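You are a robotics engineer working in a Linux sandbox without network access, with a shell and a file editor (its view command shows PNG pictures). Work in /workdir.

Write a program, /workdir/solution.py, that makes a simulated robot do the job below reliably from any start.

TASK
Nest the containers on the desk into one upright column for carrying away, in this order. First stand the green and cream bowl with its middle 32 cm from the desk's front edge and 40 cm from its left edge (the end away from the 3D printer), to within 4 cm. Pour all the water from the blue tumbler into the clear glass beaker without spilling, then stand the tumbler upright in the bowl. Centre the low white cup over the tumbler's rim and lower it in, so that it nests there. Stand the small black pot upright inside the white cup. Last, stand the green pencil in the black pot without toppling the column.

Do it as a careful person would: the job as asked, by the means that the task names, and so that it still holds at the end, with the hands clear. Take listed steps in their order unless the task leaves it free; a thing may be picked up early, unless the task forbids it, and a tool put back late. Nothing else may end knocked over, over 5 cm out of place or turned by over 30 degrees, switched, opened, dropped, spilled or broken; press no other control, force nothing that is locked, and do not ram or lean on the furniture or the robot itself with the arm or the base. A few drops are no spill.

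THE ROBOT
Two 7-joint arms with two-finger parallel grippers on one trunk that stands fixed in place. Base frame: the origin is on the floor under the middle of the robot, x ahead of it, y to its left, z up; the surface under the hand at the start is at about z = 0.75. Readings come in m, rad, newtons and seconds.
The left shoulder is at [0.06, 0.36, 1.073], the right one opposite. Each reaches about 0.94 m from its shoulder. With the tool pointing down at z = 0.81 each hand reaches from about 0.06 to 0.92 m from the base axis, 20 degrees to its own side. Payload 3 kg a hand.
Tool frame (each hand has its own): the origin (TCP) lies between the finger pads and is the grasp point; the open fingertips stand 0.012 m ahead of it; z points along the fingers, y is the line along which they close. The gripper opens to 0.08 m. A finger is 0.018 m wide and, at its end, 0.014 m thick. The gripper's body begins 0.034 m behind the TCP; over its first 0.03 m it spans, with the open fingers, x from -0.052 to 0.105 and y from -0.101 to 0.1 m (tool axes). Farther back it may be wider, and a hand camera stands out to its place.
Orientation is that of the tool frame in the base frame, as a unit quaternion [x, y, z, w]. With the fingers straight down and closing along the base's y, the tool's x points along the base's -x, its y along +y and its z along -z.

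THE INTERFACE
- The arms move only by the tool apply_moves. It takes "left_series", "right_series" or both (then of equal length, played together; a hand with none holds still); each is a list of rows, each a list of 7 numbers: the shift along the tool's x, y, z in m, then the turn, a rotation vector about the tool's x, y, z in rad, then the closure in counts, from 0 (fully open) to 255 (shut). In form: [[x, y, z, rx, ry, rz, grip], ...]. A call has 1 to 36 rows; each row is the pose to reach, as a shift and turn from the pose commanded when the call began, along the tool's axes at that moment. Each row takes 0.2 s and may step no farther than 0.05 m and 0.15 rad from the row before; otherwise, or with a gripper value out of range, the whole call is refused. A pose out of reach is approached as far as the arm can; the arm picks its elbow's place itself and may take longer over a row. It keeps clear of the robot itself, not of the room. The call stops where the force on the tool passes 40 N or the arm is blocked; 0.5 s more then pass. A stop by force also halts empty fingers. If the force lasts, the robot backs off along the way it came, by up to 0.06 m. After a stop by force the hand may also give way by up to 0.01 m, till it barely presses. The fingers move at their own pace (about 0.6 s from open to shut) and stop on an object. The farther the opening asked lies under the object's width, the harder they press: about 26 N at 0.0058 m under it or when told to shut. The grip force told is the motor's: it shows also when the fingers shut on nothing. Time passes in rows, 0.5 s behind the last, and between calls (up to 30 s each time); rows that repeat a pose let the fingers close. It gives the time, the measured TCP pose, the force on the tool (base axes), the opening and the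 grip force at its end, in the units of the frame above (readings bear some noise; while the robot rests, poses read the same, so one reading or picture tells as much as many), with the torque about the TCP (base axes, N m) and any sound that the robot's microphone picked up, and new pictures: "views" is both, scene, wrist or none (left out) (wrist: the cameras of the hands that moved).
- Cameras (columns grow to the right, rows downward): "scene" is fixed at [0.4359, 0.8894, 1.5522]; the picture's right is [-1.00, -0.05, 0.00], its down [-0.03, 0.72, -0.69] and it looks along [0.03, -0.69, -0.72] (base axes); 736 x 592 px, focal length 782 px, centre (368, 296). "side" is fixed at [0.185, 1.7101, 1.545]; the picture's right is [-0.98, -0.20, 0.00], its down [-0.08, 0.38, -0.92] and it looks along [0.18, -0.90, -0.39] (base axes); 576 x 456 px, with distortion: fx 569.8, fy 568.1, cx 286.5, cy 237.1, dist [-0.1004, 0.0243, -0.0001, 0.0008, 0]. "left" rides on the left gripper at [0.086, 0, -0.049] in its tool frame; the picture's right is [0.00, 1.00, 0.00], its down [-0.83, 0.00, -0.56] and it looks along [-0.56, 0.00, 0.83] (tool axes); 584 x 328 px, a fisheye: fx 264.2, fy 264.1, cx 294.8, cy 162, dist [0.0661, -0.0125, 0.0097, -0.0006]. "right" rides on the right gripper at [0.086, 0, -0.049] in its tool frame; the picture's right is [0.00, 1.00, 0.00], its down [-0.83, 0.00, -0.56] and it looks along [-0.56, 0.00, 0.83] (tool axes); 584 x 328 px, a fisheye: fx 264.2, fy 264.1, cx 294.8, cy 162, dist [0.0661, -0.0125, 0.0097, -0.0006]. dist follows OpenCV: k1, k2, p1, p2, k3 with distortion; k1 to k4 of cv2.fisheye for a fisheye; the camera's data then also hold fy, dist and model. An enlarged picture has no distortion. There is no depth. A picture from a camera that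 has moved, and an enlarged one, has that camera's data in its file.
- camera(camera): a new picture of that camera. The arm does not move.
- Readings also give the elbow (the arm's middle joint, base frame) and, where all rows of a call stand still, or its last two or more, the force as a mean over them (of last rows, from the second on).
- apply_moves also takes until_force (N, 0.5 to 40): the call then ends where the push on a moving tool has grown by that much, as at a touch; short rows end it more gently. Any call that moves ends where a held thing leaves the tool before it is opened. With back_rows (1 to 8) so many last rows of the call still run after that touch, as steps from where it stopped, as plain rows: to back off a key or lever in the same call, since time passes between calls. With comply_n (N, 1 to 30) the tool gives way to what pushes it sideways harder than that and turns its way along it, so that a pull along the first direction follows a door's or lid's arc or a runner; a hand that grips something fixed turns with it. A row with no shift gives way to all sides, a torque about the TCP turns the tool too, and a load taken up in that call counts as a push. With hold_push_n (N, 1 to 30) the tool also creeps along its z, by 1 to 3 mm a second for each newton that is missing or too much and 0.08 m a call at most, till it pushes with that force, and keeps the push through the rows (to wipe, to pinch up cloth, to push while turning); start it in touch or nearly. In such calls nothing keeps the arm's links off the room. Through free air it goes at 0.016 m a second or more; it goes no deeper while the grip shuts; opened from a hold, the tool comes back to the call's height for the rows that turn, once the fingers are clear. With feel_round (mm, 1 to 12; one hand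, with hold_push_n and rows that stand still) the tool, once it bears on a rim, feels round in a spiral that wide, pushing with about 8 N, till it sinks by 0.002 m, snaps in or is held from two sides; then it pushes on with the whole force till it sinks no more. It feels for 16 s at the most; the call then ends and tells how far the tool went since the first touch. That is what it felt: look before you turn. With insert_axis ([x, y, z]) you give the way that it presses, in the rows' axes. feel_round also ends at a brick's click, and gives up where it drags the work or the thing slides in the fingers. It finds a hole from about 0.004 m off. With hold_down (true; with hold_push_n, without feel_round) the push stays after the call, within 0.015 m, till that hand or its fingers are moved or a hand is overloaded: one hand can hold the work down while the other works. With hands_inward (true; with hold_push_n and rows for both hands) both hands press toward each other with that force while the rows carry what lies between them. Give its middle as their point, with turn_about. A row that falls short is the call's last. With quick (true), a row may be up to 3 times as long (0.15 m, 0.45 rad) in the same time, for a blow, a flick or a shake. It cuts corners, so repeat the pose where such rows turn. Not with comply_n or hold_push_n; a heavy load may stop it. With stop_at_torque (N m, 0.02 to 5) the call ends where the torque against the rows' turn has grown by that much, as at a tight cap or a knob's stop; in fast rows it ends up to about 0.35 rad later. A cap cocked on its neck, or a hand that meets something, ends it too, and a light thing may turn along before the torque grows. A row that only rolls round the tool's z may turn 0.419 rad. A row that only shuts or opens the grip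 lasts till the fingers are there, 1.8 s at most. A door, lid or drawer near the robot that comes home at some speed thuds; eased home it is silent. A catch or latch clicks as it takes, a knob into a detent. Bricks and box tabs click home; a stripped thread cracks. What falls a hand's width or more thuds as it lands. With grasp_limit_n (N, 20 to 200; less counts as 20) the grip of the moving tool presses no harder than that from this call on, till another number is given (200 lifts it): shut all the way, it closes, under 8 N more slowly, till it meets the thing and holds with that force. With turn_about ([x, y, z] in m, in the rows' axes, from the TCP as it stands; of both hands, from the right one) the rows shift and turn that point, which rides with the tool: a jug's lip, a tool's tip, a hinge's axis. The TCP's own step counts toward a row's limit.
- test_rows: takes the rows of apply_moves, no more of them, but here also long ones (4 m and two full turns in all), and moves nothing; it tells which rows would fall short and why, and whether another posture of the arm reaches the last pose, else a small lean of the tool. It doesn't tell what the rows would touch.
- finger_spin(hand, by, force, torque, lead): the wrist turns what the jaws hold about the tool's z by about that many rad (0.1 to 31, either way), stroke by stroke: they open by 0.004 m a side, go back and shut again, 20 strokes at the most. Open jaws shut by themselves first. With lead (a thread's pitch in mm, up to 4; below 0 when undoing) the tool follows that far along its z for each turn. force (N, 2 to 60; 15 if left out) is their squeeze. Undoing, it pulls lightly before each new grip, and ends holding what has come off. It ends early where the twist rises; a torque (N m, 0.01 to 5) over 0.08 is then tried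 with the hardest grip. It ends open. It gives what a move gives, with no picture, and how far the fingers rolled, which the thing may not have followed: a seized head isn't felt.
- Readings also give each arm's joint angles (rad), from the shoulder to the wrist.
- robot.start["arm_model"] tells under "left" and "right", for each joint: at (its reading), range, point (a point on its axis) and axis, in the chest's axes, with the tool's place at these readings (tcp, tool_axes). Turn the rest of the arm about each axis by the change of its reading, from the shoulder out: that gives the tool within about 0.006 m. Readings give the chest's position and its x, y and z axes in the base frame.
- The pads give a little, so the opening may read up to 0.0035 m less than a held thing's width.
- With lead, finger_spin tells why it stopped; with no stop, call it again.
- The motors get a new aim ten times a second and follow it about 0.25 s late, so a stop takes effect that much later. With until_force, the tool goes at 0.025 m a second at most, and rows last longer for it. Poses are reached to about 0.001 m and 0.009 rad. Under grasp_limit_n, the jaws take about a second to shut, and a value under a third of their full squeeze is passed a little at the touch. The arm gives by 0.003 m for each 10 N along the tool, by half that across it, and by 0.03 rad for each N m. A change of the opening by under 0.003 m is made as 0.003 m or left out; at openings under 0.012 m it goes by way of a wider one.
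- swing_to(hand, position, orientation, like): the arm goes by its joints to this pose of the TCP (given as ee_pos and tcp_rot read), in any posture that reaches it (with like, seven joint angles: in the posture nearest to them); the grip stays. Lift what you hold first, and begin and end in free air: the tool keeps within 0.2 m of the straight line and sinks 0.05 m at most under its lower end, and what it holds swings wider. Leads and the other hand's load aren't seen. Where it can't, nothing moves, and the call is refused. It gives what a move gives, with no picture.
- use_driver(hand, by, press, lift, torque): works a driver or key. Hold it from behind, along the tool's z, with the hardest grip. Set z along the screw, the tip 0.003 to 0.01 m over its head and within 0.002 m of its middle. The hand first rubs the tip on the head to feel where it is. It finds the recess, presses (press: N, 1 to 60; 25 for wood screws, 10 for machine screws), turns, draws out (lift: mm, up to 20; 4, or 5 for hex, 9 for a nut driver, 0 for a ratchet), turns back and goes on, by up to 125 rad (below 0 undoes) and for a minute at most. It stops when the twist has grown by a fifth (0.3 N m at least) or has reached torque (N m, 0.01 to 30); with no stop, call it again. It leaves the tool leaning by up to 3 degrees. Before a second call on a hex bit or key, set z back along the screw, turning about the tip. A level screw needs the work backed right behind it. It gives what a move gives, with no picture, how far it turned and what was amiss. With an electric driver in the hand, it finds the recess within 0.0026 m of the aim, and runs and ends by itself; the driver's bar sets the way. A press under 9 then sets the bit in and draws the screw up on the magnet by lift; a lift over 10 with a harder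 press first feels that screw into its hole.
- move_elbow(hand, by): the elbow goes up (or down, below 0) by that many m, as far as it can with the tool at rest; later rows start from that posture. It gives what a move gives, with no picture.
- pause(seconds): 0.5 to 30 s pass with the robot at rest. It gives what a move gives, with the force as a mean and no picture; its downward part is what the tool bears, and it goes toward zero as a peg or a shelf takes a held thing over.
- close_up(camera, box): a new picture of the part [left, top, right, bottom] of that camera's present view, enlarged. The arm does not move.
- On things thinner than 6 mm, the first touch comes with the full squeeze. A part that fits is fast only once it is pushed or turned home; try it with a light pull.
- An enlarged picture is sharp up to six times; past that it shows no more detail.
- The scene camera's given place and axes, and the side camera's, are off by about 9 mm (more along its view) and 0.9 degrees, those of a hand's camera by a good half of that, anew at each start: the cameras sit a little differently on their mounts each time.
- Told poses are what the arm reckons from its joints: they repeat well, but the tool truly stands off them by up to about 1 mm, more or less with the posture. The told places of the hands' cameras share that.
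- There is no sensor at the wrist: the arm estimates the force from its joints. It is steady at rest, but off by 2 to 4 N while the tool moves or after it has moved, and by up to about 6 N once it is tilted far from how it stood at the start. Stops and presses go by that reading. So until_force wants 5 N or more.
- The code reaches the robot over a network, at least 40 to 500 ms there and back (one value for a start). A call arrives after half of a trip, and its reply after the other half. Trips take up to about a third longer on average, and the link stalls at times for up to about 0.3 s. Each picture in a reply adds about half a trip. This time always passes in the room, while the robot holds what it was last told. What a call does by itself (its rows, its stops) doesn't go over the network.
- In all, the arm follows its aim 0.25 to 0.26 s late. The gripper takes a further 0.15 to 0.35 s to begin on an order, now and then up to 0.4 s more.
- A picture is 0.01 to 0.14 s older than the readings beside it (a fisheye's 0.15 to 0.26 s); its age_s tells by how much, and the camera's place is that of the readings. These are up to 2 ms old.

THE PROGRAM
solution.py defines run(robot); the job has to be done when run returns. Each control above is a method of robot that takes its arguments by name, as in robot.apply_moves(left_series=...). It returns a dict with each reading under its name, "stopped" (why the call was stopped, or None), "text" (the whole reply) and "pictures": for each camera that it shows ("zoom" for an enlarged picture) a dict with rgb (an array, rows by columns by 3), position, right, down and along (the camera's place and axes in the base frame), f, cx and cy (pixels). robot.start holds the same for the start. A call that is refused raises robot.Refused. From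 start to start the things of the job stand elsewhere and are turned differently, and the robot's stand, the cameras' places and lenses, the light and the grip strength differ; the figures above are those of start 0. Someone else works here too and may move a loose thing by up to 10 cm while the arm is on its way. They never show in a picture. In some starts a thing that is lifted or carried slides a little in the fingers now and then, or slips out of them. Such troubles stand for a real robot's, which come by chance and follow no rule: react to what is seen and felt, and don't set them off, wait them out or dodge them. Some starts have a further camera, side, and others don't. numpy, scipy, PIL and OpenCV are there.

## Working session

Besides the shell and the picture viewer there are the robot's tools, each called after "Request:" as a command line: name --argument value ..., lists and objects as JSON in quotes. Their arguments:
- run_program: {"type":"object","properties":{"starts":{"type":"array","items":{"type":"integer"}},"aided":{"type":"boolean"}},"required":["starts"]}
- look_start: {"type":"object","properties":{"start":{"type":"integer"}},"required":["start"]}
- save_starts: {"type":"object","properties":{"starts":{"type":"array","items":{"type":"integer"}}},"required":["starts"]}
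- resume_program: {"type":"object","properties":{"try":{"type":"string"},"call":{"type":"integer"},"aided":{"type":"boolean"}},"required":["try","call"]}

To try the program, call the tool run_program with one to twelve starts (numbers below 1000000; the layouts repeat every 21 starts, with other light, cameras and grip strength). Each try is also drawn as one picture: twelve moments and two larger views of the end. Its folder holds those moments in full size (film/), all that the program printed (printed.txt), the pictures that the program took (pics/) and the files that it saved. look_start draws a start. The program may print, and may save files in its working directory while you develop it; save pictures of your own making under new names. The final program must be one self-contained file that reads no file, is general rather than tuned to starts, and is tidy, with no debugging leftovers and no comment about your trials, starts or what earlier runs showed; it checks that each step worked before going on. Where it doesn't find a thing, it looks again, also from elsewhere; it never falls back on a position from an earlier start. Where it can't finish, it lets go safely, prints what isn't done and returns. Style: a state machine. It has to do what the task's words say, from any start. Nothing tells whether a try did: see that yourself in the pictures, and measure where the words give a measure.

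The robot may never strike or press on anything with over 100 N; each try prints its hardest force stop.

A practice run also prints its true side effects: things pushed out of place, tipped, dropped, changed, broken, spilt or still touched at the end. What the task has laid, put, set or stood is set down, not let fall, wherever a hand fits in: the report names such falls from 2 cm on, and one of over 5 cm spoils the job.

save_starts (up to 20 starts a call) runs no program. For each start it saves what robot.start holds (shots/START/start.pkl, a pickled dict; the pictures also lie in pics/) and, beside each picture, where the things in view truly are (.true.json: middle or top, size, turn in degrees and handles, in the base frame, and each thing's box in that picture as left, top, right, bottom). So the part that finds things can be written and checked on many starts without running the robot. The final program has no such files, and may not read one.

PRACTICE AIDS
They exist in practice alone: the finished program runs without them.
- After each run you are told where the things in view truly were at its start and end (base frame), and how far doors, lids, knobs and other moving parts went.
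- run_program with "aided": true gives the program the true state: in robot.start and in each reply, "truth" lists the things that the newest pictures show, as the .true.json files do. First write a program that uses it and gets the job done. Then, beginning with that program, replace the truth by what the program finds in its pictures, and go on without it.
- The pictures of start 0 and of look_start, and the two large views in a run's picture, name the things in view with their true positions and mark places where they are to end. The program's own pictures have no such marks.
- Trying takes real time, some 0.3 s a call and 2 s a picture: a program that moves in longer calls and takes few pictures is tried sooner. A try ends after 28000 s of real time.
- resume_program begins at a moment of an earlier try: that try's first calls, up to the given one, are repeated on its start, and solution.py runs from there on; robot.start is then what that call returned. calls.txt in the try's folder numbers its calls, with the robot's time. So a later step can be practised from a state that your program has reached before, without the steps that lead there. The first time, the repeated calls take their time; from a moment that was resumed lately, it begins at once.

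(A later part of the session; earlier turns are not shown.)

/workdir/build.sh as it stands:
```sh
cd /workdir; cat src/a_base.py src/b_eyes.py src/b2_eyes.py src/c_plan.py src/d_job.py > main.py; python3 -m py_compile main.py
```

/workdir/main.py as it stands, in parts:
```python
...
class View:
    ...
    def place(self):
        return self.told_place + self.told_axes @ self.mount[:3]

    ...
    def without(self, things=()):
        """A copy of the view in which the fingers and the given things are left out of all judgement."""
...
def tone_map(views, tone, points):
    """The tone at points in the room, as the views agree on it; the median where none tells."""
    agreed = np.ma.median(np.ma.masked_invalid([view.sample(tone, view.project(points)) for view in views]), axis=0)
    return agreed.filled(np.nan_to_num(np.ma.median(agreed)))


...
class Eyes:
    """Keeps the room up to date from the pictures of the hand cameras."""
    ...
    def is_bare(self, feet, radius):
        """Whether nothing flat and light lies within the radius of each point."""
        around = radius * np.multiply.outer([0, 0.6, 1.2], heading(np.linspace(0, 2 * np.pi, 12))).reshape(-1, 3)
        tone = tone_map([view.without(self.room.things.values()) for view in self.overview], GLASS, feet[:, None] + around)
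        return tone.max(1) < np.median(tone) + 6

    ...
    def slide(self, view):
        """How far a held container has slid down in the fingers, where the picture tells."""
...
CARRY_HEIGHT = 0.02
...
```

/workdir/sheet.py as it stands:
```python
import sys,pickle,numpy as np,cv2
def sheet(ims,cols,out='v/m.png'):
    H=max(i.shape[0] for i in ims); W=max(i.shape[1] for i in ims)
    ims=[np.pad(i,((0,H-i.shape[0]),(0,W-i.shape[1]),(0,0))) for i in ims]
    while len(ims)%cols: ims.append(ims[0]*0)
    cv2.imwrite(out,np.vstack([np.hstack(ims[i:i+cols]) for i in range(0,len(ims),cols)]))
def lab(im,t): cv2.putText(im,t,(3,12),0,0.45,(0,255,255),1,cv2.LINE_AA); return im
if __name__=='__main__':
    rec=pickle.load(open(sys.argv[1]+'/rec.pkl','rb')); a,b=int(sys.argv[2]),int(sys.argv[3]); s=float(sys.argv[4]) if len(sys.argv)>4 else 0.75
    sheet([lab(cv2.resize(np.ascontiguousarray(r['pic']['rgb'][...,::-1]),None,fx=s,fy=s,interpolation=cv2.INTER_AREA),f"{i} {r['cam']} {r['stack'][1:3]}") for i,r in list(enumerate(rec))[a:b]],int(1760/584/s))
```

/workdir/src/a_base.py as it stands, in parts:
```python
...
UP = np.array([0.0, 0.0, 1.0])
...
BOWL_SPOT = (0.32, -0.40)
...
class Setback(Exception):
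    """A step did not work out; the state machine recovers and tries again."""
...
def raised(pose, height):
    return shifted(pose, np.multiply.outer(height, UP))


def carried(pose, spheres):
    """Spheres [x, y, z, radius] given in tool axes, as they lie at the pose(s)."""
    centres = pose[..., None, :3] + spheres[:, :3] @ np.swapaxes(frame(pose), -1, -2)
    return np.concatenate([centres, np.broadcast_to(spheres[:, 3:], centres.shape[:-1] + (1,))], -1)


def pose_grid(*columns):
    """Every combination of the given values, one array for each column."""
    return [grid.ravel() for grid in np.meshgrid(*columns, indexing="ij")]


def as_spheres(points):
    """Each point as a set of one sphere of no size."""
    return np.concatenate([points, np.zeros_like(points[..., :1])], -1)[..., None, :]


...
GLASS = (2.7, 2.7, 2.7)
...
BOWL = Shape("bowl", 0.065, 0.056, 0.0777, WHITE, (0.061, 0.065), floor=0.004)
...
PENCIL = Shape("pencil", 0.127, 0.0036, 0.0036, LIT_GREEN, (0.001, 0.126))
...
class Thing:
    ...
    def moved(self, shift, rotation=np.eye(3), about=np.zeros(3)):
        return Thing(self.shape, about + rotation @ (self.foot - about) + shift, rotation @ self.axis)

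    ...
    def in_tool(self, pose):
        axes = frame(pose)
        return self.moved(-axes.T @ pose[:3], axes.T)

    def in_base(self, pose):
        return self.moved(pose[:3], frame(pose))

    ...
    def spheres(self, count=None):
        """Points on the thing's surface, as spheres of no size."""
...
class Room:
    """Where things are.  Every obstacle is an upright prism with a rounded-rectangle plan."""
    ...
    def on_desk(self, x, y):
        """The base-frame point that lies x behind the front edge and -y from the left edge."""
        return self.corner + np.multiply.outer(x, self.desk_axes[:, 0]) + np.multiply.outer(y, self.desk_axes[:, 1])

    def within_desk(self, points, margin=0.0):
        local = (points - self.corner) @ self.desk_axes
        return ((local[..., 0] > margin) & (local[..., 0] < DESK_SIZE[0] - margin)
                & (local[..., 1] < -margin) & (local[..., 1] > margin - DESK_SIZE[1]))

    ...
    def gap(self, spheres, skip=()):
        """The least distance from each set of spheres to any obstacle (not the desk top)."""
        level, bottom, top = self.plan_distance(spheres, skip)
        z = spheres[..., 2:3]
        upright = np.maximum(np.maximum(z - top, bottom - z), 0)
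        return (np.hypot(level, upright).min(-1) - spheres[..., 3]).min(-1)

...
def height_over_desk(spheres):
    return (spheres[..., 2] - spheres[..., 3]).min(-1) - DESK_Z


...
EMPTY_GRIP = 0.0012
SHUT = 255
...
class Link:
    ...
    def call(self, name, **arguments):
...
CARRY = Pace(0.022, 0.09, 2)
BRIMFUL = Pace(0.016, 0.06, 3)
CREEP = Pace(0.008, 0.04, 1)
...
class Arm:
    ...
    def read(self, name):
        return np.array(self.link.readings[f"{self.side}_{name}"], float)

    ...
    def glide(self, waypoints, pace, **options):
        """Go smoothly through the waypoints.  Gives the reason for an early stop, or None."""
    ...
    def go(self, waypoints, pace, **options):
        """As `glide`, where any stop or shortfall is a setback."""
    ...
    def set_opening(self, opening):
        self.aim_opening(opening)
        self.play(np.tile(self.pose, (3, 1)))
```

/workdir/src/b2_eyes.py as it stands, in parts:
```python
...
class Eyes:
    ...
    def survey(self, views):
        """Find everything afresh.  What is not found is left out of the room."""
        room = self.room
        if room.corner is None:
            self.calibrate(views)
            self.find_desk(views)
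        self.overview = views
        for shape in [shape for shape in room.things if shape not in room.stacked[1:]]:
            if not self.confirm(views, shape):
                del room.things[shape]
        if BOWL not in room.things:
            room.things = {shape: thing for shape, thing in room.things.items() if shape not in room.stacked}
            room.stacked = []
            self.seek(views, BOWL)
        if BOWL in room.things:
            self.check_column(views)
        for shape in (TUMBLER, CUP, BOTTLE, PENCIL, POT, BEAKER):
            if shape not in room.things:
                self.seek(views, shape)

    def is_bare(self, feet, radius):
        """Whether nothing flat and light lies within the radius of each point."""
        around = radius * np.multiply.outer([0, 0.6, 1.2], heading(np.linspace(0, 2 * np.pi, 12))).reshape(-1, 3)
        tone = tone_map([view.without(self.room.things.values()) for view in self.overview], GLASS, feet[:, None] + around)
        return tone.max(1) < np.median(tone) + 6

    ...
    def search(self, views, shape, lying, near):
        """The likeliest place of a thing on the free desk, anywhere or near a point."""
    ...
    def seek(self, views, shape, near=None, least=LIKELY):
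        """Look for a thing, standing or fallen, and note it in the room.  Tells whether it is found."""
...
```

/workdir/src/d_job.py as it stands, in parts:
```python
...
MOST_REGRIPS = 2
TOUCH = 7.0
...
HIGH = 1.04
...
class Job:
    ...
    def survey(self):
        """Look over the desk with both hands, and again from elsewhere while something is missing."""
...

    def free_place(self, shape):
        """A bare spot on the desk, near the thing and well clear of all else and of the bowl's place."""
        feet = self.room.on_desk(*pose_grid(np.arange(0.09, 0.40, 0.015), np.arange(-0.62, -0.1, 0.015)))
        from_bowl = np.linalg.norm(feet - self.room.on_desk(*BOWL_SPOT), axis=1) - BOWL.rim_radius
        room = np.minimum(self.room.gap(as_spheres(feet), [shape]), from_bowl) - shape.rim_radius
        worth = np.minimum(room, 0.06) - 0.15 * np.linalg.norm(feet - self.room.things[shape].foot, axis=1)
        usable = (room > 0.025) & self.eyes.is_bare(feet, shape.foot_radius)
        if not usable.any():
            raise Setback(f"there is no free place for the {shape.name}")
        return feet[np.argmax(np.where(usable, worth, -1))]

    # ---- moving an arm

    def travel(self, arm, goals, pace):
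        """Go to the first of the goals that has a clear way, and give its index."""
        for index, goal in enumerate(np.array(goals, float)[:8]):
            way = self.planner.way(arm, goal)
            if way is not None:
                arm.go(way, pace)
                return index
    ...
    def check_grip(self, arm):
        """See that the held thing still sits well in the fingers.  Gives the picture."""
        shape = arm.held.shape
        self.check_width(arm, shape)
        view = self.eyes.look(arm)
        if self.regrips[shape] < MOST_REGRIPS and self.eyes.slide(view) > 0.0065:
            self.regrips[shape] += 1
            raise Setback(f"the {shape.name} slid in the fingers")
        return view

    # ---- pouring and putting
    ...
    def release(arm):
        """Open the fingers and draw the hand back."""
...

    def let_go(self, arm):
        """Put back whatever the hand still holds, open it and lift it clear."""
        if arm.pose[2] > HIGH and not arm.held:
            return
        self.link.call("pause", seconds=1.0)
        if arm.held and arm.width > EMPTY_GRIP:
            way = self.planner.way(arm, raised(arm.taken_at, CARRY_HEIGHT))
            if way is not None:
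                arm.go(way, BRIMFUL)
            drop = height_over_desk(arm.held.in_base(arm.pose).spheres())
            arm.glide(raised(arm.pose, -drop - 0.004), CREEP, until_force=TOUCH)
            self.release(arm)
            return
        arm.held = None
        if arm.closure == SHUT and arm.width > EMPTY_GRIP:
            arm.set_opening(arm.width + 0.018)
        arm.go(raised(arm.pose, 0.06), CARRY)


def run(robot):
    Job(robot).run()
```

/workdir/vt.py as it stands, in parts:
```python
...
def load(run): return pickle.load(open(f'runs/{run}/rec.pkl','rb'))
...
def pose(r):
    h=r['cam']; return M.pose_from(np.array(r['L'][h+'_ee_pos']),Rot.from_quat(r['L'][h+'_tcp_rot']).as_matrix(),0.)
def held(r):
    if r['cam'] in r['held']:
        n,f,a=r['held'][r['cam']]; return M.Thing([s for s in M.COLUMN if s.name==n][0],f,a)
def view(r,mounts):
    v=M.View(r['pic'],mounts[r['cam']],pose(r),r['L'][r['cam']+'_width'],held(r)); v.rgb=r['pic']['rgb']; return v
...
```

View /workdir/v/m.png

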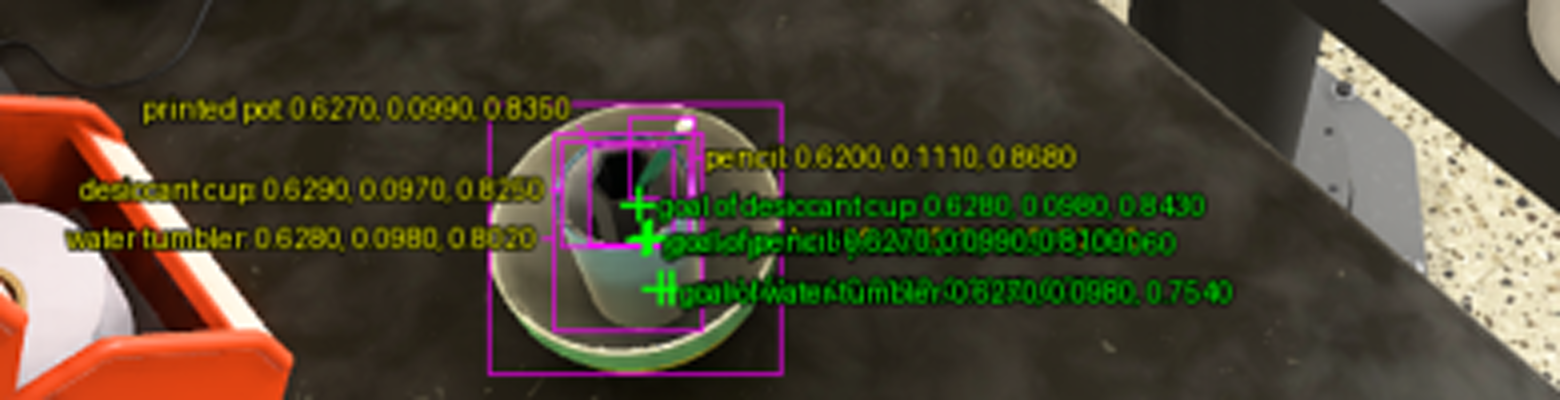

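```bash
cd /workdir && python3 - <<'E'
def sub(path,old,new):
    s=open(path).read(); assert s.count(old)==1,(path,old,s.count(old)); open(path,'w').write(s.replace(old,new))
D='/workdir/src/d_job.py'
sub(D,'''        if self.regrips[shape] < MOST_REGRIPS and self.eyes.slide(view) > 0.0065:
            self.regrips[shape] += 1
            raise Setback(f"the {shape.name} slid in the fingers")
        return view
''','''        slide = self.eyes.slide(view)
        if slide > 0.0065:
            arm.held = arm.held.in_base(arm.pose).moved(-slide * UP).in_tool(arm.pose)
            self.regrips[shape] += 1
            if self.regrips[shape] <= MOST_REGRIPS:
                raise Setback(f"the {shape.name} slid in the fingers")
        return view
''')
s=open(D).read()
a=s.index("    def let_go(self, arm):"); b=s.index("def run(robot):")
s=s[:a]+'''    def set_down(self, arm):
        """Set the held thing down where it is if the desk is free there, or else where it was taken."""
        def lowered(pose):
            return raised(pose, -height_over_desk(carried(pose, arm.held.spheres())))

        thing = arm.held.in_base(lowered(arm.pose))
        if not (thing.upright and thing.shape is not PENCIL and self.room_at(thing.foot[None], thing.shape)[0] > 0.005):
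            way = self.planner.way(arm, raised(lowered(arm.taken_at), CARRY_HEIGHT))
            if way is not None:
                arm.go(way, BRIMFUL)
        arm.glide(raised(lowered(arm.pose), -0.004), CREEP, until_force=TOUCH)
        self.release(arm)

    def let_go(self, arm):
        """Set down whatever the hand still holds, open it and lift it clear."""
        if arm.pose[2] > HIGH and not arm.held:
            return
        self.link.call("pause", seconds=1.0)
        if arm.held and arm.width > EMPTY_GRIP:
            self.set_down(arm)
            return
        arm.held = None
        if arm.closure == SHUT and arm.width > EMPTY_GRIP:
            arm.set_opening(arm.width + 0.018)
        arm.go(raised(arm.pose, 0.06), CARRY)


'''+s[b:]
a=s.index("    def free_place(self, shape):"); b=s.index("    # ---- moving an arm")
s=s[:a]+'''    def room_at(self, feet, shape):
        """The gap that a thing would have around it at each place; none where the desk is not bare."""
        usable = self.room.within_desk(feet, shape.rim_radius + 0.005) & self.eyes.is_bare(feet, shape.foot_radius)
        return np.where(usable, self.room.gap(as_spheres(feet), [shape]) - shape.rim_radius, 0.0)

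    def free_place(self, shape):
        """A spot on the desk, near the thing and well clear of all else and of the bowl's place."""
        feet = self.room.on_desk(*pose_grid(np.arange(0.09, 0.40, 0.015), np.arange(-0.62, -0.1, 0.015)))
        from_bowl = np.linalg.norm(feet - self.room.on_desk(*BOWL_SPOT), axis=1) - BOWL.rim_radius - shape.rim_radius
        room = np.minimum(self.room_at(feet, shape), from_bowl)
        if room.max() < 0.025:
            raise Setback(f"there is no free place for the {shape.name}")
        worth = np.minimum(room, 0.06) - 0.15 * np.linalg.norm(feet - self.room.things[shape].foot, axis=1)
        return feet[np.argmax(np.where(room >= 0.025, worth, -1))]

'''+s[b:]
open(D,'w').write(s)
E
sh build.sh; cat > t19.py <<'E'
from vt import *
import sys
ims=[]
for run in ['013_start12','013_start13','013_start14','013_start15']:
    rec=load(run); room=M.Room(); E=M.Eyes(None,room); vs=[view(r,E.mounts) for r in rec[:8]]; E.survey(vs)
    x,y=np.meshgrid(np.arange(0,.6,.002),np.arange(0,-.76,-.002),indexing='ij'); P=room.on_desk(x,y)
    W=[v.without(room.things.values()) for v in vs]
    t=M.tone_map(W,M.GLASS,P); print(np.median(t),np.quantile(t,[.01,.1,.9,.99]))
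    g=np.clip((t-np.median(t))*12+90,0,255).astype(np.uint8); im=cv2.cvtColor(g,cv2.COLOR_GRAY2BGR)
    b=E.is_bare(P[::5,::5].reshape(-1,3),.03).reshape(P[::5,::5].shape[:2])
    for i,j in zip(*np.nonzero(~b)): cv2.circle(im,(5*int(j),5*int(i)),0,(0,0,255),-1)
    ims.append(cv2.resize(im[::-1],None,fx=2,fy=2,interpolation=cv2.INTER_NEAREST))
sheet(ims,2)
E
python3 t19.py
```

```text
29.46754 [25.1689 27.3333 31.3048 41.4209]
32.4514 [27.9406 30.5792 35.1345 43.6802]
31.800045 [28.5069 30.4658 33.411  43.3388]
31.128933 [27.0666 29.3036 33.4621 42.8323]
```

View /workdir/v/m.png

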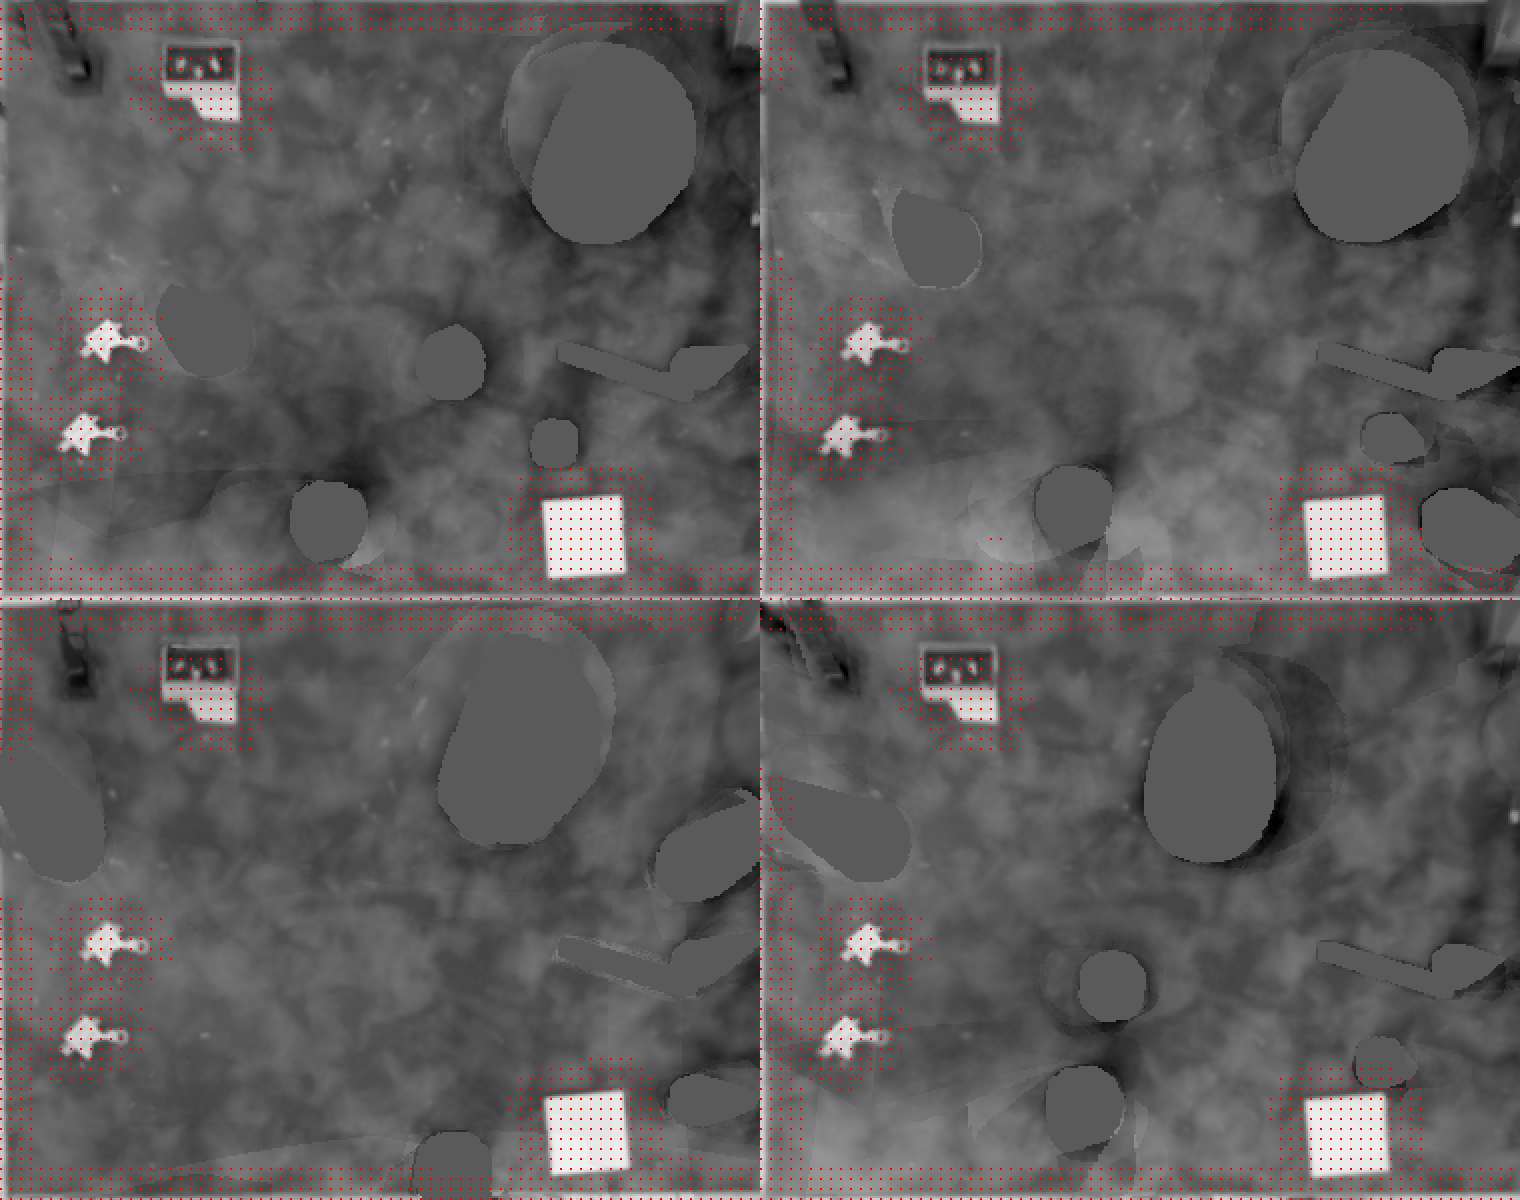

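```bash
cd /workdir && python3 - <<'E'
def sub(path,old,new):
    s=open(path).read(); assert s.count(old)==1,(path,old,s.count(old)); open(path,'w').write(s.replace(old,new))
B='/workdir/src/b2_eyes.py'
sub(B,"        self.overview = views\n","")
sub(B,"""                self.seek(views, shape)

    def is_bare""","""                self.seek(views, shape)
        self.overview = [view.without(room.things.values()) for view in views]

    def is_bare""")
sub(B,"tone_map([view.without(self.room.things.values()) for view in self.overview], GLASS,","tone_map(self.overview, GLASS,")
E
sh build.sh; cat > sm.py <<'E'
import sys,re,glob,numpy as np
for d in sorted(sum((glob.glob(f'runs/{a}*') for a in sys.argv[1:]),[]),key=lambda s:(s[:8],int(s.split('start')[1]))):
    L=open(d+'/log.txt').read().split('\n'); o=[]; mins={}; errs={}
    for l in L:
        m=re.search(r'pic(\d+) (\w+) m=([\d.]+) iv=([\d.]+)',l)
        if m and float(m[4])>=.3:
            if float(m[3])<mins.get(m[2],(9,))[0]: mins[m[2]]=(float(m[3]),m[1])
            e=re.search(m[2][:3]+r' \[(-?\d+),(-?\d+),(-?\d+)\]',l.split('|')[1])
            if e: errs[m[2]]=max(errs.get(m[2],0),round(np.hypot(int(e[1]),int(e[2]))))
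        if 'setback' in l or 'Not done' in l or 'Error' in l or ('!!' in l and 'changed by as much' not in l): o.append(l.strip()[:150])
        m=re.search(r'slide (-?[\d.]+)',l)
        if m and abs(float(m[1]))>4: o.append('slide '+m[1])
        m=re.search(r'MOVED (\D+) (\[.*\]) -> (\[.*\]) tilt (\S+)',l)
        if m:
            v=np.array(eval(m[3]))-eval(m[2])
            if np.linalg.norm(v[:2])>0.02 or np.linalg.norm(v)>0.02: o.append(f"MOVED {m[1]} {(v*1000).round().astype(int).tolist()} tilt {m[4]}")
    print(d[5:],' '.join(f"{k[:3]} {v[0]}@{v[1]}/{errs.get(k,'')}mm" for k,v in mins.items()),L[-3][:30],L[-2]); [print('     ',x) for x in o]
E
python3 sm.py 013
```

```text
013_start12 cup 0.95@10/1mm bow 0.5@16/2mm tum 1.0@20/1mm bea 0.96@24/4mm pot 0.85@35/2mm pen 0.98@42/1mm The column stands. real 489 cpu 33
013_start13 bow 0.61@10/1mm tum 1.0@14/1mm bea 0.97@19/1mm cup 0.92@27/1mm pot 0.74@31/2mm pen 0.93@38/3mm The column stands. real 447 cpu 31
      MOVED desiccant cup [73, -6, 0] tilt 0
013_start14 bow 0.49@10/2mm tum 1.0@14/1mm bea 0.66@18/3mm cup 1.0@23/1mm pot 0.64@31/3mm pen 0.95@38/1mm The column stands. real 484 cpu 33
      MOVED desiccant cup [18, 60, 0] tilt 0
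013_start15 bow 0.68@10/2mm tum 0.95@27/1mm bea 0.73@31/3mm cup 0.91@38/1mm pot 0.66@42/2mm pen 0.94@49/1mm The column stands. real 550 cpu 38
      slide 21.7
      setback: the tumbler slid in the fingers
```

Request:
run_program --starts '[16,17,18,19,20,22,24,25]' --aided true

```text
start 16: the program ran to its end; ended at 286 s after 131 calls; force stops 0; side effects: none; picture: runs/014_start16/film.png
truly, at the start (base frame, m): bowl middle [0.744, -0.032, 0.783], turned 114.0 degrees; black desk top top [0.65, 0.02, 0.75], turned -90.0 degrees; water tumbler middle [0.548, 0.174, 0.798], turned -22.0 degrees; lab beaker middle [0.435, 0.197, 0.797], turned 26.0 degrees; bowl top [0.744, -0.032, 0.754], turned 114.0 degrees; desiccant cup middle [0.543, -0.004, 0.773], turned 76.0 degrees; printed pot middle [0.425, -0.003, 0.779], turned -3.0 degrees; silica cup top [0.543, -0.004, 0.754], turned 76.0 degrees; pencil middle [0.577, -0.224, 0.754], turned -108.0 degrees; tool stand top [0.425, -0.003, 0.754], turned -3.0 degrees; print head lead middle [0.616, -0.409, 1.046]; spray button middle [0.578, -0.29, 0.858], slid to -0.0 (shut 0.0, open 0.004); gantry end stop middle [0.663, -0.374, 0.886], slid to -0.0 (shut 0.0, open 0.002); tape roll middle [0.941, 0.176, 1.262], turned -90.0 degrees; printed test tower middle [0.87, 0.32, 0.871], turned -90.0 degrees; print head middle [0.588, -0.478, 0.925], slid to 0.0 (shut 0.0, open 0.17)
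truly, at the end (base frame, m): bowl middle [0.673, 0.005, 0.783], turned 135.0 degrees; black desk top top [0.65, 0.02, 0.75], turned -90.0 degrees; water tumbler middle [0.674, 0.005, 0.802], turned -81.0 degrees; lab beaker middle [0.435, 0.197, 0.797], turned 26.0 degrees; bowl top [0.673, 0.005, 0.754], turned 135.0 degrees; desiccant cup middle [0.674, 0.005, 0.826], turned 73.0 degrees; printed pot middle [0.673, 0.006, 0.836], turned -3.0 degrees; silica cup top [0.675, 0.005, 0.807], turned 73.0 degrees; pencil middle [0.662, 0.013, 0.869], turned -37.0 degrees; tool stand top [0.673, 0.006, 0.811], turned -3.0 degrees; filament middle [0.606, -0.574, 1.144]; taped box flap middle [0.523, 0.737, 0.878], turned to 238.0 degrees (shut 0.0, open 255.0); home key middle [0.471, -0.727, 0.803], slid to -0.0 (shut 0.0, open 0.002); print head lead middle [0.616, -0.409, 1.046]; print head middle [0.588, -0.478, 0.925], slid to 0.0 (shut 0.0, open 0.17); print key middle [0.489, -0.727, 0.811], slid to -0.0 (shut 0.0, open 0.002)
truly, parts that move: spray button slides from 0 (shut) to 4 (open) mm: -0 at the start, -0 to -0 on the way, -0 at the end; gantry end stop slides from 0 (shut) to 2 (open) mm: -0 at the start, -0 to -0 on the way, -0 at the end; print head slides from 0 (shut) to 170 (open) mm: 0 at the start, 0 to 0 on the way, 0 at the end; home key slides from 0 (shut) to 2 (open) mm: -0 at the start, -0 to -0 on the way, -0 at the end; right box flap turns from 0 (shut) to 255 (open) degrees: 246 at the start, 246 to 246 on the way, 246 at the end; taped box flap turns from 0 (shut) to 255 (open) degrees: 238 at the start, 238 to 238 on the way, 238 at the end; print key slides from 0 (shut) to 2 (open) mm: -0 at the start, -0 to -0 on the way, -0 at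 the end; printer power switch turns from -12 (shut) to 12 (open) degrees: -12 at the start, -12 to -12 on the way, -12 at the end
setbacks 0 stacked 5

start 17: the program ran to its end; ended at 293 s after 129 calls; force stops 0; side effects: none; picture: runs/014_start17/film.png
truly, at the start (base frame, m): bowl middle [0.775, -0.13, 0.783], turned 161.0 degrees; black desk top top [0.65, 0.07, 0.75], turned -90.0 degrees; water tumbler middle [0.444, 0.231, 0.798], turned 165.0 degrees; lab beaker middle [0.742, 0.271, 0.797], turned 98.0 degrees; bowl top [0.775, -0.13, 0.754], turned 161.0 degrees; desiccant cup middle [0.549, 0.019, 0.773], turned -140.0 degrees; printed pot middle [0.456, 0.046, 0.779], turned -71.0 degrees; silica cup top [0.549, 0.019, 0.754], turned -140.0 degrees; pencil middle [0.577, -0.174, 0.754], turned -108.0 degrees; tool stand top [0.456, 0.046, 0.754], turned -71.0 degrees; print head lead middle [0.616, -0.359, 1.046]; spray button middle [0.578, -0.24, 0.858], slid to -0.0 (shut 0.0, open 0.004); gantry end stop middle [0.663, -0.324, 0.886], slid to -0.0 (shut 0.0, open 0.002); spray bottle middle [0.578, -0.24, 0.798], turned -142.0 degrees; sticky note middle [0.411, -0.135, 0.754], its own corners [[0.371, -0.1, 0.753], [0.377, -0.175, 0.753], [0.452, -0.169, 0.754], [0.446, -0.094, 0.754]], 100% lying open; sticky note pad middle [0.411, -0.135, 0.751], turned -85.0 degrees
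truly, at the end (base frame, m): bowl middle [0.679, 0.055, 0.783], turned 161.0 degrees; black desk top top [0.65, 0.07, 0.75], turned -90.0 degrees; water tumbler middle [0.681, 0.055, 0.802], turned 106.0 degrees; lab beaker middle [0.742, 0.271, 0.797], turned 98.0 degrees; bowl top [0.679, 0.055, 0.754], turned 161.0 degrees; desiccant cup middle [0.681, 0.056, 0.834], turned -140.0 degrees; printed pot middle [0.681, 0.056, 0.844], turned -72.0 degrees; silica cup top [0.682, 0.056, 0.815], turned -140.0 degrees; pencil middle [0.671, 0.046, 0.877], turned 41.0 degrees; tool stand top [0.681, 0.056, 0.819], turned -72.0 degrees; filament middle [0.606, -0.524, 1.144]; home key middle [0.471, -0.677, 0.803], slid to -0.0 (shut 0.0, open 0.002); print key middle [0.489, -0.677, 0.811], slid to -0.0 (shut 0.0, open 0.002); file key middle [0.471, -0.709, 0.803], slid to -0.0 (shut 0.0, open 0.002); taped box flap middle [0.523, 0.787, 0.878], turned to 238.0 degrees (shut 0.0, open 255.0); preheat key middle [0.489, -0.709, 0.811], slid to -0.0 (shut 0.0, open 0.002)
truly, parts that move: spray button slides from 0 (shut) to 4 (open) mm: -0 at the start, -0 to -0 on the way, -0 at the end; gantry end stop slides from 0 (shut) to 2 (open) mm: -0 at the start, -0 to -0 on the way, -0 at the end; home key slides from 0 (shut) to 2 (open) mm: -0 at the start, -0 to -0 on the way, -0 at the end; print key slides from 0 (shut) to 2 (open) mm: -0 at the start, -0 to -0 on the way, -0 at the end; file key slides from 0 (shut) to 2 (open) mm: -0 at the start, -0 to -0 on the way, -0 at the end; taped box flap turns from 0 (shut) to 255 (open) degrees: 238 at the start, 238 to 238 on the way, 238 at the end; preheat key slides from 0 (shut) to 2 (open) mm: -0 at the start,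 -0 to -0 on the way, -0 at the end; head end stop slides from 0 (shut) to 2 (open) mm: -0 at the start, -0 to -0 on the way, -0 at the end
setbacks 0 stacked 5

start 18: the program ran to its end; ended at 342 s after 149 calls; force stops 0; side effects: none; picture: runs/014_start18/film.png
truly, at the start (base frame, m): bowl middle [0.773, -0.176, 0.783], turned -170.0 degrees; black desk top top [0.7, 0.07, 0.75], turned -90.0 degrees; water tumbler middle [0.586, 0.251, 0.798], turned 151.0 degrees; lab beaker middle [0.758, 0.22, 0.797], turned 3.0 degrees; bowl top [0.773, -0.176, 0.754], turned -170.0 degrees; desiccant cup middle [0.623, 0.024, 0.773], turned -16.0 degrees; printed pot middle [0.534, -0.043, 0.779], turned -153.0 degrees; silica cup top [0.623, 0.024, 0.754], turned -16.0 degrees; pencil middle [0.627, -0.174, 0.754], turned -108.0 degrees; tool stand top [0.534, -0.043, 0.754], turned -153.0 degrees; print head lead middle [0.666, -0.359, 1.046]; filament middle [0.656, -0.524, 1.144]; rubber foot middle [0.96, -0.143, 1.242], turned -90.0 degrees; gantry end stop middle [0.713, -0.324, 0.886], slid to -0.0 (shut 0.0, open 0.002); print head middle [0.638, -0.428, 0.925], slid to 0.0 (shut 0.0, open 0.17); spray button middle [0.628, -0.24, 0.858], slid to -0.0 (shut 0.0, open 0.004)
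truly, at the end (base frame, m): bowl middle [0.716, 0.043, 0.783], turned -146.0 degrees; black desk top top [0.7, 0.07, 0.75], turned -90.0 degrees; water tumbler middle [0.715, 0.042, 0.802], turned 106.0 degrees; lab beaker middle [0.758, 0.22, 0.797], turned 3.0 degrees; bowl top [0.716, 0.043, 0.754], turned -146.0 degrees; desiccant cup middle [0.715, 0.042, 0.825], turned -23.0 degrees; printed pot middle [0.716, 0.042, 0.835], turned -157.0 degrees; silica cup top [0.716, 0.042, 0.806], turned -23.0 degrees; pencil middle [0.711, 0.031, 0.869], turned 62.0 degrees; tool stand top [0.716, 0.042, 0.81], turned -157.0 degrees; filament middle [0.656, -0.524, 1.144]
truly, parts that move: gantry end stop slides from 0 (shut) to 2 (open) mm: -0 at the start, -0 to -0 on the way, -0 at the end; print head slides from 0 (shut) to 170 (open) mm: 0 at the start, 0 to 0 on the way, 0 at the end; spray button slides from 0 (shut) to 4 (open) mm: -0 at the start, -0 to -0 on the way, -0 at the end; head end stop slides from 0 (shut) to 2 (open) mm: -0 at the start, -0 to -0 on the way, -0 at the end; printer power switch turns from -12 (shut) to 12 (open) degrees: -12 at the start, -12 to -12 on the way, -12 at the end
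setbacks 0 stacked 5

start 19: the program ran to its end; ended at 383 s after 170 calls; force stops 0; side effects: none; picture: runs/014_start19/film.png
truly, at the start (base frame, m): bowl middle [0.845, -0.041, 0.783], turned 37.0 degrees; black desk top top [0.7, 0.02, 0.75], turned -90.0 degrees; water tumbler middle [0.489, 0.163, 0.798], turned -21.0 degrees; lab beaker middle [0.749, 0.347, 0.797], turned 142.0 degrees; bowl top [0.845, -0.041, 0.754], turned 37.0 degrees; desiccant cup middle [0.808, -0.219, 0.773], turned 100.0 degrees; printed pot middle [0.533, -0.215, 0.779], turned -175.0 degrees; silica cup top [0.808, -0.219, 0.754], turned 100.0 degrees; pencil middle [0.627, -0.224, 0.754], turned -108.0 degrees; tool stand top [0.533, -0.215, 0.754], turned -175.0 degrees; print head lead middle [0.665, -0.409, 1.046]; spray button middle [0.628, -0.29, 0.858], slid to -0.0 (shut 0.0, open 0.004); tape roll middle [0.991, 0.176, 1.262], turned -90.0 degrees; wooden block middle [1.004, 0.178, 1.24], turned -90.0 degrees; pennant key tag middle [0.65, 0.287, 0.753], turned -142.0 degrees; pennant key tag middle [0.558, 0.308, 0.753], turned -137.0 degrees
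truly, at the end (base frame, m): bowl middle [0.723, -0.001, 0.783], turned 34.0 degrees; black desk top top [0.7, 0.02, 0.75], turned -90.0 degrees; water tumbler middle [0.726, -0.001, 0.802], turned -59.0 degrees; lab beaker middle [0.749, 0.347, 0.797], turned 142.0 degrees; bowl top [0.723, -0.001, 0.754], turned 34.0 degrees; desiccant cup middle [0.726, -0.002, 0.825], turned 121.0 degrees; printed pot middle [0.727, -0.002, 0.835], turned 180.0 degrees; silica cup top [0.726, -0.002, 0.806], turned 121.0 degrees; pencil middle [0.725, 0.001, 0.873], turned 125.0 degrees; tool stand top [0.727, -0.002, 0.81], turned 180.0 degrees; filament middle [0.656, -0.574, 1.144]
truly, parts that move: spray button slides from 0 (shut) to 4 (open) mm: -0 at the start, -0 to -0 on the way, -0 at the end; right box flap turns from 0 (shut) to 255 (open) degrees: 246 at the start, 246 to 246 on the way, 246 at the end; gantry end stop slides from 0 (shut) to 2 (open) mm: -0 at the start, -0 to -0 on the way, -0 at the end; printer power switch turns from -12 (shut) to 12 (open) degrees: -12 at the start, -12 to -12 on the way, -12 at the end
setbacks 1 stacked 5

start 20: the program ran to its end; ended at 265 s after 126 calls; force stops 0; side effects: none; picture: runs/014_start20/film.png
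truly, at the start (base frame, m): bowl middle [0.803, 0.059, 0.783], turned -40.0 degrees; black desk top top [0.7, 0.12, 0.75], turned -90.0 degrees; water tumbler middle [0.505, 0.321, 0.798], turned -121.0 degrees; lab beaker middle [0.736, 0.384, 0.797], turned 76.0 degrees; bowl top [0.803, 0.059, 0.754], turned -40.0 degrees; desiccant cup middle [0.457, 0.049, 0.773], turned -65.0 degrees; printed pot middle [0.527, 0.164, 0.779], turned -143.0 degrees; silica cup top [0.457, 0.049, 0.754], turned -65.0 degrees; pencil middle [0.627, -0.124, 0.754], turned -108.0 degrees; tool stand top [0.527, 0.164, 0.754], turned -143.0 degrees; print head lead middle [0.666, -0.309, 1.046]; spray button middle [0.628, -0.19, 0.858], slid to -0.0 (shut 0.0, open 0.004); gantry end stop middle [0.713, -0.274, 0.886], slid to -0.0 (shut 0.0, open 0.002); gantry lead middle [0.811, -0.268, 0.896]; parts bin middle [1.013, -0.062, 1.262], turned -90.0 degrees; print head middle [0.638, -0.378, 0.925], slid to 0.0 (shut 0.0, open 0.17)
truly, at the end (base frame, m): bowl middle [0.712, 0.099, 0.783], turned -47.0 degrees; black desk top top [0.7, 0.12, 0.75], turned -90.0 degrees; water tumbler middle [0.711, 0.099, 0.802], turned -152.0 degrees; lab beaker middle [0.736, 0.384, 0.797], turned 76.0 degrees; bowl top [0.712, 0.099, 0.754], turned -47.0 degrees; desiccant cup middle [0.711, 0.099, 0.833], turned -66.0 degrees; printed pot middle [0.71, 0.1, 0.843], turned -144.0 degrees; silica cup top [0.711, 0.099, 0.814], turned -66.0 degrees; pencil middle [0.702, 0.109, 0.876], turned -54.0 degrees; tool stand top [0.71, 0.1, 0.818], turned -144.0 degrees; filament middle [0.656, -0.474, 1.144]
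truly, parts that move: spray button slides from 0 (shut) to 4 (open) mm: -0 at the start, -0 to -0 on the way, -0 at the end; gantry end stop slides from 0 (shut) to 2 (open) mm: -0 at the start, -0 to -0 on the way, -0 at the end; print head slides from 0 (shut) to 170 (open) mm: 0 at the start, 0 to 0 on the way, 0 at the end; head end stop slides from 0 (shut) to 2 (open) mm: -0 at the start, -0 to -0 on the way, -0 at the end; right box flap turns from 0 (shut) to 255 (open) degrees: 246 at the start, 246 to 246 on the way, 246 at the end; printer power switch turns from -12 (shut) to 12 (open) degrees: -12 at the start, -12 to -12 on the way, -12 at the end
setbacks 0 stacked 5

start 22: the program ran to its end; ended at 866 s after 372 calls; force stops 0; side effects: tool stand tipped; picture: runs/014_start22/film.png
truly, at the start (base frame, m): bowl middle [0.701, -0.179, 0.783], turned -1.0 degrees; black desk top top [0.65, 0.02, 0.75], turned -90.0 degrees; water tumbler middle [0.437, 0.123, 0.798], turned 118.0 degrees; lab beaker middle [0.419, 0.248, 0.797], turned 30.0 degrees; bowl top [0.701, -0.179, 0.754], turned -1.0 degrees; desiccant cup middle [0.634, 0.007, 0.773], turned -75.0 degrees; printed pot middle [0.582, 0.132, 0.779], turned 163.0 degrees; silica cup top [0.634, 0.007, 0.754], turned -75.0 degrees; pencil middle [0.577, -0.224, 0.754], turned -108.0 degrees; tool stand top [0.582, 0.132, 0.754], turned 163.0 degrees; print head lead middle [0.615, -0.409, 1.046]; parts bin middle [0.963, -0.162, 1.262], turned -90.0 degrees; parts bin middle [0.963, -0.055, 1.262], turned -90.0 degrees; spray button middle [0.578, -0.29, 0.858], slid to -0.0 (shut 0.0, open 0.004); gantry end stop middle [0.663, -0.374, 0.886], slid to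 -0.0 (shut 0.0, open 0.002); gantry lead middle [0.761, -0.369, 0.896]
truly, at the end (base frame, m): bowl middle [0.677, 0.004, 0.783], turned -26.0 degrees; black desk top top [0.65, 0.02, 0.75], turned -90.0 degrees; water tumbler middle [0.678, 0.004, 0.802], turned 72.0 degrees; lab beaker middle [0.419, 0.248, 0.797], turned 30.0 degrees; bowl top [0.677, 0.004, 0.754], turned -26.0 degrees; desiccant cup middle [0.679, 0.004, 0.832], turned -77.0 degrees; printed pot middle [0.68, 0.117, 0.768], turned 112.0 degrees; silica cup top [0.679, 0.004, 0.813], turned -77.0 degrees; pencil middle [0.577, -0.224, 0.754], turned -108.0 degrees; tool stand top [0.656, 0.108, 0.769], turned 112.0 degrees; filament middle [0.606, -0.574, 1.144]; taped box flap middle [0.523, 0.737, 0.878], turned to 238.0 degrees (shut 0.0, open 255.0); home key middle [0.471, -0.727, 0.803], slid to -0.0 (shut 0.0, open 0.002); print head lead middle [0.615, -0.409, 1.046]; print head middle [0.588, -0.478, 0.925], slid to 0.0 (shut 0.0, open 0.17); print key middle [0.489, -0.727, 0.811], slid to -0.0 (shut 0.0, open 0.002)
truly, parts that move: spray button slides from 0 (shut) to 4 (open) mm: -0 at the start, -0 to -0 on the way, -0 at the end; gantry end stop slides from 0 (shut) to 2 (open) mm: -0 at the start, -0 to -0 on the way, -0 at the end; home key slides from 0 (shut) to 2 (open) mm: -0 at the start, -0 to -0 on the way, -0 at the end; print head slides from 0 (shut) to 170 (open) mm: 0 at the start, 0 to 0 on the way, 0 at the end; right box flap turns from 0 (shut) to 255 (open) degrees: 246 at the start, 246 to 246 on the way, 246 at the end; taped box flap turns from 0 (shut) to 255 (open) degrees: 238 at the start, 238 to 238 on the way, 238 at the end; printer power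 switch turns from -12 (shut) to 12 (open) degrees: -12 at the start, -12 to -12 on the way, -12 at the end; print key slides from 0 (shut) to 2 (open) mm: -0 at the start, -0 to -0 on the way, -0 at the end
setbacks 13 stacked 3

start 24: the program ran to its end; ended at 316 s after 147 calls; force stops 0; side effects: none; picture: runs/014_start24/film.png
truly, at the start (base frame, m): bowl middle [0.752, 0.015, 0.783], turned 14.0 degrees; black desk top top [0.6, 0.12, 0.75], turned -90.0 degrees; water tumbler middle [0.349, 0.006, 0.798], turned -7.0 degrees; lab beaker middle [0.448, 0.095, 0.797], turned 78.0 degrees; bowl top [0.752, 0.015, 0.754], turned 14.0 degrees; desiccant cup middle [0.592, 0.094, 0.773], turned -179.0 degrees; printed pot middle [0.415, 0.27, 0.779], turned -150.0 degrees; silica cup top [0.592, 0.094, 0.754], turned -179.0 degrees; pencil middle [0.527, -0.124, 0.754], turned -108.0 degrees; tool stand top [0.415, 0.27, 0.754], turned -150.0 degrees; print head lead middle [0.566, -0.309, 1.046]; head end stop middle [0.555, -0.331, 0.942], slid to -0.0 (shut 0.0, open 0.002); parts bin middle [0.913, -0.062, 1.262], turned -90.0 degrees; gantry end stop middle [0.613, -0.274, 0.886], slid to -0.0 (shut 0.0, open 0.002); spray button middle [0.528, -0.19, 0.858], slid to -0.0 (shut 0.0, open 0.004); gantry lead middle [0.711, -0.268, 0.896]
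truly, at the end (base frame, m): bowl middle [0.62, 0.099, 0.783], turned 0.0 degrees; black desk top top [0.6, 0.12, 0.75], turned -90.0 degrees; water tumbler middle [0.621, 0.099, 0.802], turned -7.0 degrees; lab beaker middle [0.448, 0.095, 0.797], turned 78.0 degrees; bowl top [0.62, 0.099, 0.754], turned 0.0 degrees; desiccant cup middle [0.621, 0.099, 0.832], turned 180.0 degrees; printed pot middle [0.621, 0.1, 0.843], turned -150.0 degrees; silica cup top [0.621, 0.099, 0.814], turned 180.0 degrees; pencil middle [0.615, 0.11, 0.876], turned -63.0 degrees; tool stand top [0.621, 0.1, 0.818], turned -150.0 degrees; filament middle [0.556, -0.474, 1.144]; home key middle [0.421, -0.627, 0.803], slid to -0.0 (shut 0.0, open 0.002); print key middle [0.439, -0.627, 0.811], slid to -0.0 (shut 0.0, open 0.002); file key middle [0.421, -0.659, 0.803], slid to -0.0 (shut 0.0, open 0.002); preheat key middle [0.439, -0.659, 0.811], slid to -0.0 (shut 0.0, open 0.002); taped box flap middle [0.473, 0.837, 0.878], turned to 238.0 degrees (shut 0.0, open 255.0)
truly, parts that move: head end stop slides from 0 (shut) to 2 (open) mm: -0 at the start, -0 to -0 on the way, -0 at the end; gantry end stop slides from 0 (shut) to 2 (open) mm: -0 at the start, -0 to -0 on the way, -0 at the end; spray button slides from 0 (shut) to 4 (open) mm: -0 at the start, -0 to -0 on the way, -0 at the end; home key slides from 0 (shut) to 2 (open) mm: -0 at the start, -0 to -0 on the way, -0 at the end; print key slides from 0 (shut) to 2 (open) mm: -0 at the start, -0 to -0 on the way, -0 at the end; file key slides from 0 (shut) to 2 (open) mm: -0 at the start, -0 to -0 on the way, -0 at the end; preheat key slides from 0 (shut) to 2 (open) mm: -0 at the start, -0 to -0 on the way, -0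 at the end; taped box flap turns from 0 (shut) to 255 (open) degrees: 238 at the start, 238 to 238 on the way, 238 at the end
setbacks 0 stacked 5

start 25: the program ran to its end; ended at 421 s after 166 calls; force stops 0; side effects: none; picture: runs/014_start25/film.png
truly, at the start (base frame, m): bowl middle [0.727, -0.209, 0.783], turned -102.0 degrees; black desk top top [0.65, 0.02, 0.75], turned -90.0 degrees; water tumbler middle [0.395, 0.185, 0.798], turned 90.0 degrees; lab beaker middle [0.863, 0.068, 0.797], turned 88.0 degrees; bowl top [0.727, -0.209, 0.754], turned -102.0 degrees; desiccant cup middle [0.401, 0.051, 0.773], turned 126.0 degrees; printed pot middle [0.443, -0.11, 0.779], turned 129.0 degrees; silica cup top [0.401, 0.051, 0.754], turned 126.0 degrees; pencil middle [0.577, -0.224, 0.754], turned -108.0 degrees; tool stand top [0.443, -0.11, 0.754], turned 129.0 degrees; print head lead middle [0.615, -0.409, 1.046]; filament middle [0.606, -0.574, 1.144]; spray button middle [0.578, -0.29, 0.858], slid to -0.0 (shut 0.0, open 0.004); print head middle [0.588, -0.478, 0.925], slid to 0.0 (shut 0.0, open 0.17); gantry end stop middle [0.663, -0.374, 0.886], slid to -0.0 (shut 0.0, open 0.002); printer gantry middle [0.639, -0.508, 0.941], slid to -0.0 (shut 0.0, open 0.2)
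truly, at the end (base frame, m): bowl middle [0.671, -0.003, 0.783], turned -88.0 degrees; black desk top top [0.65, 0.02, 0.75], turned -90.0 degrees; water tumbler middle [0.671, -0.003, 0.802], turned -15.0 degrees; lab beaker middle [0.863, 0.068, 0.797], turned 88.0 degrees; bowl top [0.671, -0.003, 0.754], turned -88.0 degrees; desiccant cup middle [0.672, -0.003, 0.834], turned 126.0 degrees; printed pot middle [0.67, -0.002, 0.844], turned 134.0 degrees; silica cup top [0.672, -0.003, 0.815], turned 126.0 degrees; pencil middle [0.665, -0.014, 0.881], turned 75.0 degrees; tool stand top [0.671, -0.002, 0.819], turned 134.0 degrees; filament middle [0.606, -0.574, 1.144]; taped box flap middle [0.523, 0.737, 0.878], turned to 238.0 degrees (shut 0.0, open 255.0); home key middle [0.471, -0.727, 0.803], slid to -0.0 (shut 0.0, open 0.002); print head lead middle [0.615, -0.409, 1.046]; print head middle [0.588, -0.478, 0.925], slid to 0.0 (shut 0.0, open 0.17); print key middle [0.489, -0.727, 0.811], slid to -0.0 (shut 0.0, open 0.002)
truly, parts that move: spray button slides from 0 (shut) to 4 (open) mm: -0 at the start, -0 to -0 on the way, -0 at the end; print head slides from 0 (shut) to 170 (open) mm: 0 at the start, 0 to 0 on the way, 0 at the end; gantry end stop slides from 0 (shut) to 2 (open) mm: -0 at the start, -0 to -0 on the way, -0 at the end; printer gantry slides from 0 (shut) to 200 (open) mm: -0 at the start, -0 to -0 on the way, -0 at the end; home key slides from 0 (shut) to 2 (open) mm: -0 at the start, -0 to -0 on the way, -0 at the end; print key slides from 0 (shut) to 2 (open) mm: -0 at the start, -0 to -0 on the way, -0 at the end; right box flap turns from 0 (shut) to 255 (open) degrees: 246 at the start, 246 to 246 on the way, 246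 at the end; taped box flap turns from 0 (shut) to 255 (open) degrees: 238 at the start, 238 to 238 on the way, 238 at the end
setbacks 1 stacked 5
```

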